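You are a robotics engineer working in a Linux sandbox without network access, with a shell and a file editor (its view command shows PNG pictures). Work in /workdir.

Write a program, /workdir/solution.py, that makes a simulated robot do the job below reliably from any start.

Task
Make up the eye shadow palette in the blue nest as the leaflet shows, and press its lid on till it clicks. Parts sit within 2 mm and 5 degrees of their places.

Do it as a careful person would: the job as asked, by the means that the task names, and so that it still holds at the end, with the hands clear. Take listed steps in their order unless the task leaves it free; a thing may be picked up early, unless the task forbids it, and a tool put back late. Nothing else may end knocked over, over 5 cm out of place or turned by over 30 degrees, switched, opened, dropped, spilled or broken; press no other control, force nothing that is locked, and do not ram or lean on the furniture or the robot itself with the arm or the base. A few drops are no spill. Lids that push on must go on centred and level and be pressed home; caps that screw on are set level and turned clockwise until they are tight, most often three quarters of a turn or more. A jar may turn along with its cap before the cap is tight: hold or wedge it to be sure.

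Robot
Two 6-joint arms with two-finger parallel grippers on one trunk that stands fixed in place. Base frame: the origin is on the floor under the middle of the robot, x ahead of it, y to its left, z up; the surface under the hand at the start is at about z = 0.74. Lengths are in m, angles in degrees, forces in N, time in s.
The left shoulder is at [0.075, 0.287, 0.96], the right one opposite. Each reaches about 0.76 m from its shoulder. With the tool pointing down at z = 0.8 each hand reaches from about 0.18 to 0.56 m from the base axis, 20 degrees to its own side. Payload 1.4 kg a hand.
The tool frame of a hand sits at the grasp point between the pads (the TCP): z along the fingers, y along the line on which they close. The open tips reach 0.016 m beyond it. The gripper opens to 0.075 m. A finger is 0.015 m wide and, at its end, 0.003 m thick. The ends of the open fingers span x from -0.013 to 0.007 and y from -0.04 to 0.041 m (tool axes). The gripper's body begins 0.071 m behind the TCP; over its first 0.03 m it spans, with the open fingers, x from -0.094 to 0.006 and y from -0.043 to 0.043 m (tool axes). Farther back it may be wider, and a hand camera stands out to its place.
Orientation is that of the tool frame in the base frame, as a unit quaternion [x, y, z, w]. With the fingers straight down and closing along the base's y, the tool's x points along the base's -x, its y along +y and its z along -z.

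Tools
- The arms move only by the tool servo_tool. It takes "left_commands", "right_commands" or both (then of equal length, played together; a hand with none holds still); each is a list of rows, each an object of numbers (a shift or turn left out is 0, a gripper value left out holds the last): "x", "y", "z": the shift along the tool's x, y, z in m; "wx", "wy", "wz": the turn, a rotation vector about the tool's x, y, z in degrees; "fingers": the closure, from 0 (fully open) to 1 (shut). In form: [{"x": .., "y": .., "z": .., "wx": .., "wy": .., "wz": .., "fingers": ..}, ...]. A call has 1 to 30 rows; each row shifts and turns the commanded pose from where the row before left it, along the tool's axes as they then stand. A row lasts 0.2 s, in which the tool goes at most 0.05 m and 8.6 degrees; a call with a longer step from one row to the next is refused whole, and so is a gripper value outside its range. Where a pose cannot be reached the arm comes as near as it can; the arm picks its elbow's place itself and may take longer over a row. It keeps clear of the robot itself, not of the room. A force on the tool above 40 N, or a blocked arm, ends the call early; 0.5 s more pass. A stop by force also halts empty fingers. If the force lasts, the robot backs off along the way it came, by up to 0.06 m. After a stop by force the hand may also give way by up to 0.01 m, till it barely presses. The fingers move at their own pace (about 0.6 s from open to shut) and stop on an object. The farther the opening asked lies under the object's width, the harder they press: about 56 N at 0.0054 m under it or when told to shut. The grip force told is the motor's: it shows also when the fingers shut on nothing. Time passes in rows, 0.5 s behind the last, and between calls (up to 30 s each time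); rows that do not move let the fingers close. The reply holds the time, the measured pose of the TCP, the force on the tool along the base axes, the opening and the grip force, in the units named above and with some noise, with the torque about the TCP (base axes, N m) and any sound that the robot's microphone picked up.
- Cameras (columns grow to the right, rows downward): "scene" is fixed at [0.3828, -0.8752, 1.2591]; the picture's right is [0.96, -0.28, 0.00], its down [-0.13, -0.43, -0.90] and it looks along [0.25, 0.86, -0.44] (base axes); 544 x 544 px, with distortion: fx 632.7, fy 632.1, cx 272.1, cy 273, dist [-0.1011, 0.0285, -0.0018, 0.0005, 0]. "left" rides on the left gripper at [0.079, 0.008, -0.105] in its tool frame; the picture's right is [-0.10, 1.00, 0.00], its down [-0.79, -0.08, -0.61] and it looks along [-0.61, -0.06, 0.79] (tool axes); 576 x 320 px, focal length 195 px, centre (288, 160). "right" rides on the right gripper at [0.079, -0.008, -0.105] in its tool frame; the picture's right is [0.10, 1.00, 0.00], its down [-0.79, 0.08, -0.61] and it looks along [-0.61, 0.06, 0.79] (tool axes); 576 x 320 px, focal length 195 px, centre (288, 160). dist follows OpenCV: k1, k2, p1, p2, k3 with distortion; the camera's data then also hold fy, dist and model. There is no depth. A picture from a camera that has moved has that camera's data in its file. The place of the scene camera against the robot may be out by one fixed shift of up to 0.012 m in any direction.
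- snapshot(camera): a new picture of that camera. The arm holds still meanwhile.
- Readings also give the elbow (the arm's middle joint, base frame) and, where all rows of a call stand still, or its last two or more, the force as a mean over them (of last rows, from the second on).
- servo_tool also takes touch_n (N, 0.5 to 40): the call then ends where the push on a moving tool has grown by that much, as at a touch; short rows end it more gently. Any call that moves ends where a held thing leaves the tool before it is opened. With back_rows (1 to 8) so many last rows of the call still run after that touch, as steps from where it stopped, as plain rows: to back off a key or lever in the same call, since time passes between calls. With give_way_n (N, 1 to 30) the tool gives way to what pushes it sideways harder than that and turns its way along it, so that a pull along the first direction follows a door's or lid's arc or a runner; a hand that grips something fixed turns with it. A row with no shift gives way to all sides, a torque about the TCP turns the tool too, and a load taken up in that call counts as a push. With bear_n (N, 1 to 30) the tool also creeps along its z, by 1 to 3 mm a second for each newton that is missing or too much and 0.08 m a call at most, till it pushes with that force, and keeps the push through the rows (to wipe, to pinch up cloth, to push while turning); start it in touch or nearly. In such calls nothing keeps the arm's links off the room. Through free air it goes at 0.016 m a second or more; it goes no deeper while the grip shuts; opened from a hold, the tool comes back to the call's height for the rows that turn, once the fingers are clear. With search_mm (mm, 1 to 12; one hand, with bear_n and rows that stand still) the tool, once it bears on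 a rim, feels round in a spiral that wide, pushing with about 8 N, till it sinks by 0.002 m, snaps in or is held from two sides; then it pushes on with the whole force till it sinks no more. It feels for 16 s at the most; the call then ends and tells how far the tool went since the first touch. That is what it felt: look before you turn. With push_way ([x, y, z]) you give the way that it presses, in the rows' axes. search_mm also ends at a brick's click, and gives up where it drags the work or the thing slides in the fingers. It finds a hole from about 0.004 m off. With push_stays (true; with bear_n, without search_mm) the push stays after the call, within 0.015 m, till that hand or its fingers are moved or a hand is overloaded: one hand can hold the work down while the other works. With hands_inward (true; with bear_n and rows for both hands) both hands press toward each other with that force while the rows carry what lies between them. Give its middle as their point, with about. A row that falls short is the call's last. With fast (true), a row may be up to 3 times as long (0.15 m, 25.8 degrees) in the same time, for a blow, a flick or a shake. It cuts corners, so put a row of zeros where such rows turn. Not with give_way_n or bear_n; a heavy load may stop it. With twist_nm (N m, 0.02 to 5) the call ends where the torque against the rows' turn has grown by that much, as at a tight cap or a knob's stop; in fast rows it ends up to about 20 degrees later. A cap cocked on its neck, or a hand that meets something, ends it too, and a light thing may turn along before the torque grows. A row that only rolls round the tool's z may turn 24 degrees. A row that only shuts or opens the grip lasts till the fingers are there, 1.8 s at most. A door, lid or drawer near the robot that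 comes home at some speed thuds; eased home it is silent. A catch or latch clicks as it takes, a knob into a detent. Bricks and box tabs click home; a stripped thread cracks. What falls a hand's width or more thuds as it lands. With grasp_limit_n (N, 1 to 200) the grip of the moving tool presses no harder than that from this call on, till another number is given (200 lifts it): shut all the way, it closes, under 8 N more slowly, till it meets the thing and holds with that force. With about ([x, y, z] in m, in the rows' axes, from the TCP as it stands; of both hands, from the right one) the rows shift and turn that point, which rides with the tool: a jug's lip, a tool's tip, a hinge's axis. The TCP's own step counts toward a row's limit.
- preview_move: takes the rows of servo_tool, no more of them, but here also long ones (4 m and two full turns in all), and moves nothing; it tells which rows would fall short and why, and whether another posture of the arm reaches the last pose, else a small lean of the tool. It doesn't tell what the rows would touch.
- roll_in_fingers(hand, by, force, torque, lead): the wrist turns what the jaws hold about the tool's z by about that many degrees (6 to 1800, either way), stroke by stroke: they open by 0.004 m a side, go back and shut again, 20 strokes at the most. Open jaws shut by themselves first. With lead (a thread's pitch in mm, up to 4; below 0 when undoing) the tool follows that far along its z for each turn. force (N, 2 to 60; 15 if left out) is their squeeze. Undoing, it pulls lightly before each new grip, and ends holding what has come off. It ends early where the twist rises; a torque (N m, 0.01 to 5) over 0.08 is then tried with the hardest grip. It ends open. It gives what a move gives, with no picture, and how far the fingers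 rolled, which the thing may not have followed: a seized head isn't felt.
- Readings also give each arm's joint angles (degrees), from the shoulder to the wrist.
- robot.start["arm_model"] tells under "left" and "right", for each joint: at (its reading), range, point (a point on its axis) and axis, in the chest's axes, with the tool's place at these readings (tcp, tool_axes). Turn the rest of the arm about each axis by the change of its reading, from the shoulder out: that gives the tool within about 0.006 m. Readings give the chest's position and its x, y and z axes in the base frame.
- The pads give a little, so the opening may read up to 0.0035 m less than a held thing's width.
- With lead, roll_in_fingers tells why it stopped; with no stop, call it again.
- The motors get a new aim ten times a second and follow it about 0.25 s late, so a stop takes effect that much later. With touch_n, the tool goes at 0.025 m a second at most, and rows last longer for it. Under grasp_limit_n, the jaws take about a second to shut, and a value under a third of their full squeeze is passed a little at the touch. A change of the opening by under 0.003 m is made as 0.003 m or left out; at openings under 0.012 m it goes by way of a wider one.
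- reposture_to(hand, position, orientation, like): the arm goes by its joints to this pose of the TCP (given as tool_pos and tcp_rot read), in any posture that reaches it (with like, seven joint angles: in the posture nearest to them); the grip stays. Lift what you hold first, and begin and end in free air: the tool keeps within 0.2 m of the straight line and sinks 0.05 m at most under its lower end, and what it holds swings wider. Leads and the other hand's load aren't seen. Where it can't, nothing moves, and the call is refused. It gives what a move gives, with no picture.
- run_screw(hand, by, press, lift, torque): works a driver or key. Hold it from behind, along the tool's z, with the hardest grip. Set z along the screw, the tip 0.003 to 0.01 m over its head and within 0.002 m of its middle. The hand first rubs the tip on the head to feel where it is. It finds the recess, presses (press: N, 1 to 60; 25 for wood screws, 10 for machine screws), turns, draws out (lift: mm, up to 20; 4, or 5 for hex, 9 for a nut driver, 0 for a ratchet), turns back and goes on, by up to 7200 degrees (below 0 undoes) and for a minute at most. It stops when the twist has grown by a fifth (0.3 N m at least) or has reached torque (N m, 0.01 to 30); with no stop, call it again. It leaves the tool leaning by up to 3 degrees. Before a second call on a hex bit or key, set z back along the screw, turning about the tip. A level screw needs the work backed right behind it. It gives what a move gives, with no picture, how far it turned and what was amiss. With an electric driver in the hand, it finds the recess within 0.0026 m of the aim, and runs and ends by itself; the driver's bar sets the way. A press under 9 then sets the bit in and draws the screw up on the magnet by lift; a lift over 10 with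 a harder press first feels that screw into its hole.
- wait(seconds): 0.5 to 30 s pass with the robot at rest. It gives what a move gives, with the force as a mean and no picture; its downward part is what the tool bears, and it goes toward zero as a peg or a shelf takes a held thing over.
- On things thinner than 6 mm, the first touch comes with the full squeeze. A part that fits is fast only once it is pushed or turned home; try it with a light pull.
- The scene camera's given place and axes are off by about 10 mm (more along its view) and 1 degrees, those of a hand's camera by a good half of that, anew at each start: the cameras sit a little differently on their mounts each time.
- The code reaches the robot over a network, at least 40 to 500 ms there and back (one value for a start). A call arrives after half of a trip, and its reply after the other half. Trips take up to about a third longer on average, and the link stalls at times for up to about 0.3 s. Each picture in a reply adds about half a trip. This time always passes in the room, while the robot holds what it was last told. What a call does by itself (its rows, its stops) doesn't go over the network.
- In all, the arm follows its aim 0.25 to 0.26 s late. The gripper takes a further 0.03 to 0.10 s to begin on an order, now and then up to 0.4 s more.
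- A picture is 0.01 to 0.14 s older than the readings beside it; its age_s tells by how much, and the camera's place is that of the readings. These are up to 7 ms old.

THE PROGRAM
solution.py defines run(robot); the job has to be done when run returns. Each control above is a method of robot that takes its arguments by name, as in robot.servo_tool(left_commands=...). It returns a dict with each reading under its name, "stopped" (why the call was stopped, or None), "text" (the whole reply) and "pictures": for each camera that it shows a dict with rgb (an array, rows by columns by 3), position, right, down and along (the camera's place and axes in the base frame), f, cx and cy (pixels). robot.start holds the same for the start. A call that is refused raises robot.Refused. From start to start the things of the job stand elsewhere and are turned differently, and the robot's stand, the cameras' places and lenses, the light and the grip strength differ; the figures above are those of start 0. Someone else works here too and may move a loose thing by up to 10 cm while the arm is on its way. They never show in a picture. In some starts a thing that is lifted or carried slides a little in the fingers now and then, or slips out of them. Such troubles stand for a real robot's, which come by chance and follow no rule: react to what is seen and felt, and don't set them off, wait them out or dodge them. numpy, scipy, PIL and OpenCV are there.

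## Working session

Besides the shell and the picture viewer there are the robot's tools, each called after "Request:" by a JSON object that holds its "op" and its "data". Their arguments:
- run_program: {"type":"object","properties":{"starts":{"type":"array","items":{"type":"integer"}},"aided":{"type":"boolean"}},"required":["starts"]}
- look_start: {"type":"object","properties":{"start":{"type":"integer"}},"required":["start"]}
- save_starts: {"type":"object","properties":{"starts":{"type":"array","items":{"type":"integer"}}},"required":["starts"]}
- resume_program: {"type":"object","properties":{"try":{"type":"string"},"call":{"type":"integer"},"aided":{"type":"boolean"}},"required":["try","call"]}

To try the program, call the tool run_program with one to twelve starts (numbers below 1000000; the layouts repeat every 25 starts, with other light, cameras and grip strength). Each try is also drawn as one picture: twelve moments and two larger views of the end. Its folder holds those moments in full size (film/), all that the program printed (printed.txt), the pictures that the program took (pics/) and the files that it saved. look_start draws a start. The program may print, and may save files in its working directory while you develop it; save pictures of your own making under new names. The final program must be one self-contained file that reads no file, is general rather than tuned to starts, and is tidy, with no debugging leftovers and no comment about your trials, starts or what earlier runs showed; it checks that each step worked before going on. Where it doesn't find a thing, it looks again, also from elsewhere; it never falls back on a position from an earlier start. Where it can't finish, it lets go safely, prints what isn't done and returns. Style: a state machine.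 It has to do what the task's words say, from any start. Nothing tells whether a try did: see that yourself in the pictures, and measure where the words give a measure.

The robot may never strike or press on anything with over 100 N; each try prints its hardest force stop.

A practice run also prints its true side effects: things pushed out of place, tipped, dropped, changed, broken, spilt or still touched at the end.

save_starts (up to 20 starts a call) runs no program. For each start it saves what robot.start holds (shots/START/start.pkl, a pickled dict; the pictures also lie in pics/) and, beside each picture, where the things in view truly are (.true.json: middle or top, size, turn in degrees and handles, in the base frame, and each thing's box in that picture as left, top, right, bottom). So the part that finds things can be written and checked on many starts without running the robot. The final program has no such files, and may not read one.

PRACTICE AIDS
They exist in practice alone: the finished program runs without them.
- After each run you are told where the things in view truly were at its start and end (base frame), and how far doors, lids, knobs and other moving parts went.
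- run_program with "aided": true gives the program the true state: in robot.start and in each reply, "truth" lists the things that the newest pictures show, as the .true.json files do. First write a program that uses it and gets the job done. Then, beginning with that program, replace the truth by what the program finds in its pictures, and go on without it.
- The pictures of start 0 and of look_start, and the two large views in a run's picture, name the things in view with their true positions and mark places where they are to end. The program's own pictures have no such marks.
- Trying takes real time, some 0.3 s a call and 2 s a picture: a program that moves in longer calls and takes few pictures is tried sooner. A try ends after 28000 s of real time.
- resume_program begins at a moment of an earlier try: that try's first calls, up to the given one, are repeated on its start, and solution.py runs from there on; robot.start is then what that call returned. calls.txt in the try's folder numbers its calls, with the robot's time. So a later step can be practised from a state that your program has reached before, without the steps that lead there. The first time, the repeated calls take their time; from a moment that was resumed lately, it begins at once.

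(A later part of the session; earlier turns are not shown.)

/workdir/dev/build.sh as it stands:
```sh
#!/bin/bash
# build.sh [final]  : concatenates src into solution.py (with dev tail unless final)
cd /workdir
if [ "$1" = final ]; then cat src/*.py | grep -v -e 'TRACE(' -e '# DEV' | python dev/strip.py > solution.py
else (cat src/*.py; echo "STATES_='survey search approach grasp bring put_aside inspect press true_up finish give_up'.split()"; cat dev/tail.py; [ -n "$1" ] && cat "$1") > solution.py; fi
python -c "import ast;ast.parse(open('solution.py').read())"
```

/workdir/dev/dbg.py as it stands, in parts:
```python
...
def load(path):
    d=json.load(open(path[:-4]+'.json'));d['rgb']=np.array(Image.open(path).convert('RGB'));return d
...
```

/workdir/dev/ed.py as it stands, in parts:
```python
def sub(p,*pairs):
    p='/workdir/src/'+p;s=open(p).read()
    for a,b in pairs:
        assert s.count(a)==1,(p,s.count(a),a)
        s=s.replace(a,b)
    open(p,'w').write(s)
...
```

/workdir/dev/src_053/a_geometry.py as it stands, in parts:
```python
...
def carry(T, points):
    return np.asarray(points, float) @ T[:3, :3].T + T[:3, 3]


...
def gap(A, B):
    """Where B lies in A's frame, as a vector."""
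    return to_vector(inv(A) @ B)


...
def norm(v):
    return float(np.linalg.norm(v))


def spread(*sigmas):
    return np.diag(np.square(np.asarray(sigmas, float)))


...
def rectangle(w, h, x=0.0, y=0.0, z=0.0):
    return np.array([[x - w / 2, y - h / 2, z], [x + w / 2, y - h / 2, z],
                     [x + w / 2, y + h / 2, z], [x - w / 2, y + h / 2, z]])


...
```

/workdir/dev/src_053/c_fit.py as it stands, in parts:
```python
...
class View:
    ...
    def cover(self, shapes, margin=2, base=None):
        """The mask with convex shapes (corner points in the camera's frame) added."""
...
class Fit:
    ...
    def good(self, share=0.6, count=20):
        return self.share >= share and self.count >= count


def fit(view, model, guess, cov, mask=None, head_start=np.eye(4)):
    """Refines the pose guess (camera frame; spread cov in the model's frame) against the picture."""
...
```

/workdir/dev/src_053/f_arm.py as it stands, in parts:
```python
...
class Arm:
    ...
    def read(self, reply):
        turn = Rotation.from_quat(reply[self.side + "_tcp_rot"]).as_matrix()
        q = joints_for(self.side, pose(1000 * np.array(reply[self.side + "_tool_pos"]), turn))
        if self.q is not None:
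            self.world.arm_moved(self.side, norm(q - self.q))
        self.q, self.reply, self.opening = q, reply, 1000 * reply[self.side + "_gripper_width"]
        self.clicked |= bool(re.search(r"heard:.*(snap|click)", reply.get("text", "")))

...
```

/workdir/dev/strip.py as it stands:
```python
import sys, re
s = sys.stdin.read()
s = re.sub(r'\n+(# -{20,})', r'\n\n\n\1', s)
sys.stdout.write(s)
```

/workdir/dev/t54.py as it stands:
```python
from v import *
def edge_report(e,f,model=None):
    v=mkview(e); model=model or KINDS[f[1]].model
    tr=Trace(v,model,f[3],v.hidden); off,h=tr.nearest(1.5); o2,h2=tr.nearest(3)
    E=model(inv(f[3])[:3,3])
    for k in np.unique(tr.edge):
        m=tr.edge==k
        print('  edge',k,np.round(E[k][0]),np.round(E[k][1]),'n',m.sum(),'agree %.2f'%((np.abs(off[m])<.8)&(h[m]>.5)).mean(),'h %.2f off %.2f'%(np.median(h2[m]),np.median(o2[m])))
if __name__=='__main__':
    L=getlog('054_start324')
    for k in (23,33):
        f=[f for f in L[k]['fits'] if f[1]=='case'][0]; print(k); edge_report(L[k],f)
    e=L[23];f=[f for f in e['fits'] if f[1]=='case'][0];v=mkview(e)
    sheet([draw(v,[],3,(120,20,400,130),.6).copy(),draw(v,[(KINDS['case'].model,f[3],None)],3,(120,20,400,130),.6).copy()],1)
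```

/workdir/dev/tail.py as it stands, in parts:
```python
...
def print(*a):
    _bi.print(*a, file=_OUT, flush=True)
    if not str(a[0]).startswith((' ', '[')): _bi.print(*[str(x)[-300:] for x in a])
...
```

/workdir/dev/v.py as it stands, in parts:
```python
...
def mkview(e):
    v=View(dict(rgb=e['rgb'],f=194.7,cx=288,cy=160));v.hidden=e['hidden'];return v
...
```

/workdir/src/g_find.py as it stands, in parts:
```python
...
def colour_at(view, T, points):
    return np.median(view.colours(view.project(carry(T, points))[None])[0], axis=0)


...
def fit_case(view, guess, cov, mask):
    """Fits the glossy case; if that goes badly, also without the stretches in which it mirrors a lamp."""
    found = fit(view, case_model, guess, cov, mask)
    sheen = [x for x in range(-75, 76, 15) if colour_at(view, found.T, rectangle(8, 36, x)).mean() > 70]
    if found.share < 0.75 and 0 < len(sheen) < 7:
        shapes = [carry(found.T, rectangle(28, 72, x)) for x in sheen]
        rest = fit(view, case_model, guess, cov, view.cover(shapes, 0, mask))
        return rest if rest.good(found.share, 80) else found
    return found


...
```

```bash
cd /workdir && cat > /tmp/e.py <<'EOF'
exec(open('/workdir/dev/ed.py').read())
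sub('g_find.py',('''    sheen = [x for x in range(-75, 76, 15) if colour_at(view, found.T, rectangle(8, 36, x)).mean() > 70]
    if found.share < 0.75 and 0 < len(sheen) < 7:
        shapes = [carry(found.T, rectangle(28, 72, x)) for x in sheen]
        rest = fit(view, case_model, guess, cov, view.cover(shapes, 0, mask))
        return rest if rest.good(found.share, 80) else found
    return found
''','''    if found.share > 0.75 or not found.count:
        return found
    sheen = [x for x in range(-75, 76, 15) if colour_at(view, found.T, rectangle(8, 36, x)).mean() > 70]
    rest = fit(view, case_model, guess, cov, view.cover([carry(found.T, rectangle(28, 72, x)) for x in sheen], 0, mask))
    return rest if rest.good(found.share, 80) else found
'''))
EOF
python /tmp/e.py && dev/build.sh && awk 'length>120 && !/# DEV/' src/*.py; cat > dev/t56.py <<'EOF'
from t54 import *
import sys
for run in sys.argv[1:]:
  for d in sorted(glob.glob('/workdir/runs/%s*'%run)):
    if not os.path.exists(d+'/log.pkl'): continue
    L=pickle.load(open(d+'/log.pkl','rb')); out=[]; n=0
    for k,e in enumerate(L):
        for f in [f for f in e['fits'] if f[1]=='case'][:1]:
            if f[4]>=0.75 or f[5]==0: continue
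            v=mkview(e); n+=1
            a=fit(v,case_model,f[2],spread(3,3,3,1,1,1),v.hidden)
            g=fit_case(v,f[2],spread(3,3,3,1,1,1),v.hidden)
            if g.share>a.share+1e-9 and g.share>0.6:
                out.append('%d %s %s %.2f>%.2f/%d d%.1f'%(k,e['state'],f[0],a.share,g.share,g.count,norm(gap(a.T,g.T)[:3])))
    if out: print(d[-12:],n,len(out),'; '.join(out[:12]))
EOF
cd dev; head -12 dbg.py; timeout 550 python t56.py 054 051 052
```

```text
import sys,os,pickle,json,glob,time
import numpy as np, cv2
from PIL import Image
np.set_printoptions(precision=2,suppress=True,linewidth=170)
for _f in sorted(glob.glob('/workdir/src/*.py')): exec(compile(open(_f).read(),_f,'exec'),globals())
def load(path):
    d=json.load(open(path[:-4]+'.json'));d['rgb']=np.array(Image.open(path).convert('RGB'));return d
def campose(d):
    R=np.array([d['right'],d['down'],d['along']]).T;u,_,v=np.linalg.svd(R);return pose(np.array(d['position'])*1e3,u@v)
def draw(view,items,sc=3,box=None,gamma=.7):
    "items: (model,T,mask)"
    im=cv2.resize((255*np.clip(view.rgb/255,0,1)**gamma).astype('u1'),None,fx=sc,fy=sc,interpolation=cv2.INTER_CUBIC)
054_start324 14 11 23 approach case case 0.55>0.74/117 d1.9; 33 approach case case 0.58>0.80/114 d0.8; 42 approach case case 0.55>0.79/121 d0.2; 52 approach case case 0.59>0.81/116 d0.6; 62 approach case case 0.60>0.80/140 d0.1; 68 approach case case 0.56>0.73/134 d0.5; 78 approach case case 0.60>0.81/126 d1.2; 88 approach case case 0.61>0.81/98 d0.8; 98 approach case case 0.60>0.80/113 d0.3; 108 approach case case 0.57>0.81/124 d0.1; 123 approach case case 0.60>0.83/101 d0.7
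051_start212 18 1 16 bring case held 0.74>0.75/176 d0.5
```

Request:
{"op": "run_program", "data": {"starts": [324]}}

```text
start 324: the program ran to its end; ended at 928 s after 469 calls; force stops 0; side effects: none; picture: runs/055_start324/film.png
truly, at the start (base frame, m): palette nest middle [0.395, 0.053, 0.748], turned -24.0 degrees; palette case middle [0.48, 0.39, 0.757], turned -111.0 degrees; palette insert middle [0.563, 0.358, 0.757], turned -111.0 degrees; eye shadow pan middle [0.584, -0.229, 0.756], turned -96.0 degrees; eye shadow pan middle [0.577, -0.297, 0.756], turned -96.0 degrees; eye shadow pan middle [0.57, -0.364, 0.756], turned -96.0 degrees; eye shadow pan middle [0.505, -0.221, 0.756], turned -96.0 degrees; eye shadow pan middle [0.498, -0.289, 0.756], turned -96.0 degrees; eye shadow pan middle [0.491, -0.356, 0.756], turned -96.0 degrees; shadow applicator middle [0.413, -0.28, 0.756], turned -96.0 degrees; palette lid middle [0.645, 0.327, 0.757], turned -111.0 degrees; yellow t-shirt middle [0.31, -0.686, 0.775], its own corners (two of the hem, then the upper outer ends) [[0.305, -0.767, 0.742], [0.287, -0.691, 0.741], [0.408, -0.67, 0.741], [0.237, -0.747, 0.743]], the middle of its top edge [0.362, -0.594, 0.742], 17% lying open; gift box middle [0.19, 0.74, 0.885], turned 0.0 degrees; gift box lid middle [0.19, 0.817, 0.977], turned to 110.0 degrees (shut 0.0, open 115.0); second palette tray middle [0.493, -0.288, 0.746], turned -96.0 degrees; small parcel middle [0.4, 0.8, 0.9], turned 0.0 degrees
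truly, at the end (base frame, m): palette nest middle [0.395, 0.053, 0.748], turned -24.0 degrees; palette case middle [0.398, 0.06, 0.757], turned 156.0 degrees; palette insert middle [0.398, 0.061, 0.761], turned -24.0 degrees; eye shadow pan middle [0.413, 0.061, 0.765], turned 156.0 degrees; eye shadow pan middle [0.342, 0.093, 0.765], turned 156.0 degrees; eye shadow pan middle [0.46, 0.04, 0.765], turned -24.0 degrees; eye shadow pan middle [0.366, 0.082, 0.765], turned 156.0 degrees; eye shadow pan middle [0.436, 0.051, 0.765], turned -24.0 degrees; eye shadow pan middle [0.39, 0.072, 0.765], turned -24.0 degrees; shadow applicator middle [0.392, 0.046, 0.765], turned 156.0 degrees; palette lid middle [0.398, 0.06, 0.767], turned 156.0 degrees; second palette tray middle [0.493, -0.288, 0.746], turned -96.0 degrees; first palette tray middle [0.563, 0.358, 0.75], turned -111.0 degrees; yellow t-shirt middle [0.31, -0.686, 0.775], its own corners (two of the hem, then the upper outer ends) [[0.305, -0.767, 0.742], [0.287, -0.691, 0.741], [0.408, -0.67, 0.741], [0.237, -0.747, 0.743]], the middle of its top edge [0.362, -0.594, 0.742], 17% lying open; gift box middle [0.19, 0.74, 0.885], turned 0.0 degrees; small parcel middle [0.4, 0.8, 0.9], turned 0.0 degrees
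truly, parts that move: gift box lid turns from 0 (shut) to 115 (open) degrees: 110 at the start, 110 to 110 on the way, 110 at the end
The insert left the fingers.
The lid left the fingers.
The palette is made up, and its lid has clicked.
```

```bash
cd /workdir && cat runs/055_start324/dev.txt | cut -c1-150 | head -90
```

```text
[survey None c0 p0]
[search nest c0 p0]
[survey None c10 p5]
[search insert c10 p5]
[survey None c14 p7]
[search applicator c14 p7]
[survey None c23 p11]
[search case c28 p13]
  plan left 0 True 0 0 [403.4  54.4]
[approach case c50 p24]
  hover [-0.8 -0.3 -4.2] [ 0.   0.4  0.2 -0.5 -0.1 -0.2]
  hover [0.4 0.3 0.2] [ 0.   0.3  0.4 -0.7 -0.2 -0.3]
  off [ 0.3 -0.1 -0.5  0.2 -0.1  0.2]
[grasp case c57 p27]
  width 55.4 34.7
  rise [ 0.1 -0.5  0.3]
[bring case c62 p28]
  border 0.0
  over  [ 0.7 -0.4  6.5] [ 0.   0.4  0.3 -0.6 -0.1 -0.2]
  over  [-0.3  1.1  1.1] [-0.1  0.3  0.2 -0.4  0.  -0.1]
  in hand [-1.4 -0.3  3.2 -0.7  3.1 -0.1]
  down  [ 0.5  0.3  0.   0.6 -0.2  0.1] 0.5 [0. 0. 0.]
[inspect case c70 p31]
  lies  case [ 0.8  0.3 -0.9 -1.3 -0.5 -0. ]
  lies  case [ 0.8  0.3 -0.9 -1.3 -0.5 -0. ]
  plan left 5 False 180 8 [ 312. -120.]
[approach insert c71 p32]
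  hover [ 0.2 -0.8 -1.4] [-0.   0.1  0.9 -0.9 -0.  -0.1]
  hover [ 0.2 -0.2  0.5] [ 0.   0.2  0.6 -0.7 -0.1 -0.1]
  off [-0.9 -0.4 -0.8  0.2 -0.2 -0. ]
[grasp insert c78 p35]
  width 48.1 36.0
  rise [0.8 0.9 0.1]
[put_aside insert c83 p36]
  spot [ 312. -120.] 30
  plan left 0 True 0 0 [403.6  53.8]
[approach insert c90 p38]
  hover [-0.  -0.4 -1. ] [ 0.1  0.6  0.  -0.2 -0.2 -0.2]
  hover [-0.2  0.4 -1.6] [ 0.   0.6  0.2 -0.4 -0.2 -0.2]
  off [-0.8  0.4  0.3 -0.1  0.1  0.1]
[grasp insert c98 p41]
  width 48.1 39.7
  rise [-0.1  0.6 -0.4]
[bring insert c103 p42]
  border 0.0
   STOP 104 stopped in row 4 (left hand): the held thing left the tool; the commanded pose is now the measured one
The insert left the fingers.
[search insert c108 p43]
  plan left 0 True 0 0 [401.9  52.1]
[approach insert c113 p45]
  hover [-0.8 -1.5 -4.3] [-0.   0.3  0.4 -0.4 -0.1 -0.1]
  hover [-0.8  0.6 -1. ] [-0.   0.4  0.2 -0.4 -0.2 -0. ]
  off [-0.7  1.7  0.2 -0.1 -0.  -0.2]
  off [-0.6  0.3  0.5  0.1  0.1  0. ]
[grasp insert c124 p49]
  width 48.1 35.3
  rise [-0.3  0.6 -0.7]
[bring insert c129 p50]
  border 0.0
  over  [ 3.6 -3.4  3.4] [-0.1  0.5 -0.1 -0.2 -0.2 -0. ]
  over  [1.7 0.7 2.8] [-0.   0.3 -0.3 -0.1 -0.1  0. ]
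  in hand [ 0.3  0.  -0.3 -0.  -0.1  0.1]
  down  [ 4.9  0.6  4.5  0.3 -1.2  0.4] 6.3 [0. 0. 0.]
  down  [-0.7  0.8  3.8 -0.2 -0.3  0.1] 4.2 [-3.9  0.4 -0.1]
  down  [-0.6  0.7  3.9  0.1 -0.3  0.1] 4.3 [-3.6  0.1 -0.1]
  down  [ 0.1  0.6  3.8 -0.3 -0.4 -0.1] 4.5 [-3.4 -0.4 -0.2]
  down  [-0.1  0.5  3.6  0.4 -0.1  0.2] 3.9 [-3.5 -0.5 -0.2]
[inspect insert c145 p57]
  lies  insert [-1.3  0.5  1.2  0.5  0.4 -0. ]
  lies  insert [-1.3  0.5  1.2  0.5  0.4 -0. ]
  plan right 0 True 180 0 [345.9  86.2]
[approach cream c146 p58]
  hover [ 0.3  1.9 -3.8] [ 0.  -0.3  1.4 -0.9 -0.2 -0.2]
  hover [ 0.5 -0.4  1.5] [ 0.  -0.2  0.9 -0.5 -0.2 -0.1]
  felt 16.0 0.0
  off [ 0.9  0.7 -2.1 -0.1 -0.  -0.1]
  off [ 0.9 -0.6  0.6  0.2  0.1 -0.3]
[grasp cream c158 p63]
  width 25.0 34.8
  rise [ 1.2  1.  -0.8]
[bring cream c163 p64]
  border 15.5
  over  [ 3.9 21.5  8.8] [-0.1 -0.2  1.1 -0.7 -0.2 -0.2]
  over  [0.8 1.4 0.5] [ 0.1  0.1  0.2 -0.1 -0.  -0.5]
  in hand [-0.4  0.  -0.8  0.2  0.1  0. ]
  gauge [-0.7 15.7  4.8  0.4  0.   0.2]
  down  [-1.7  1.7  3.2  0.6 -0.1  0.1] 3.4 [-0.2 -0.1 -0. ]
  down  [-0.9 -2.3  3.1 -0.1 -0.2 -0.1] 3.1 [ 0.2 -0.7 -0.1]
  down  [-0.5  0.6  2.5  0.2 -0.1  0.2] 2.5 [ 0.4  0.1 -0.1]
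  down  [-0.7  1.2  2.9  0.4 -0.1  0. ] 3.0 [ 0.5 -0.1 -0.1]
```

View /workdir/runs/055_start324/film.png

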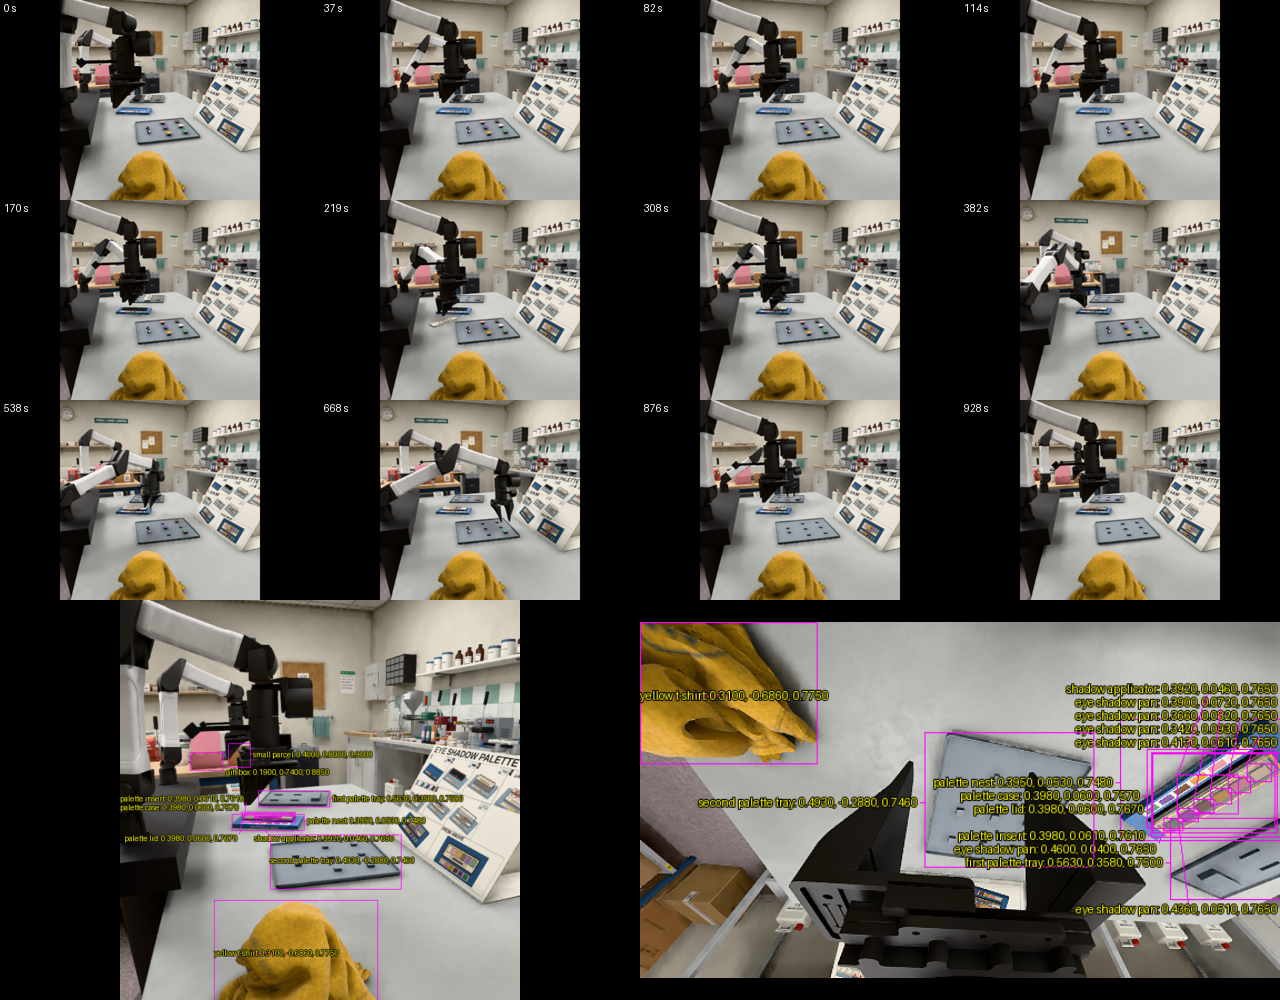

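```bash
cd /workdir && dev/build.sh final && awk 'length>120' solution.py | wc -l; grep -n -i -E "TRACE\(|# DEV|pickle|open\(" solution.py; wc -l solution.py; python -m pyflakes solution.py 2>&1 | head; cp solution.py dev/solution_056.py; rm -rf dev/src_056; cp -r src dev/src_056; sed -n 1,40p solution.py
```

```text
0
380:        trace = Trace(view, model, T, mask)
385:        trace = Trace(view, model, T, mask)
976:            whole = len(Trace(view, kind.model, found.T, 0 * mask).uv)
1721 solution.py
python3.13: No module named pyflakes
"""Makes up the eye shadow palette in the blue nest and presses its lid on.

Everything is found and followed by fitting edge models to the hand cameras' pictures. A Kalman filter keeps the
things' poses together with the errors of the arms' readings. The state machine, Job, then takes the parts in the
leaflet's order (case, insert, the six pans by the nest's colour strip, applicator, lid):

    survey -> choose -> approach -> (feel) -> centre -> grasp -> bring -> (gauge) -> insert -> inspect -> choose ...
    choose -> press -> true_up -> finish, once all parts are in

search finds what is lost, put_aside allows a new grip, and give_up ends the job safely.
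"""
import collections
import copy
import functools
import itertools
import re

import cv2
import numpy as np
from scipy.spatial.transform import Rotation


# ---------------------------------------------------------------- poses (4 x 4; mm and degrees)


def pose(at=(0, 0, 0), turn=None):
    T = np.eye(4)
    T[:3, 3] = at
    if turn is not None:
        T[:3, :3] = turn
    return T


def shift(x=0.0, y=0.0, z=0.0):
    return pose((x, y, z))


def _turn(i, j, degrees):
    c, s = np.cos(np.radians(degrees)), np.sin(np.radians(degrees))
    T = np.eye(4)
```

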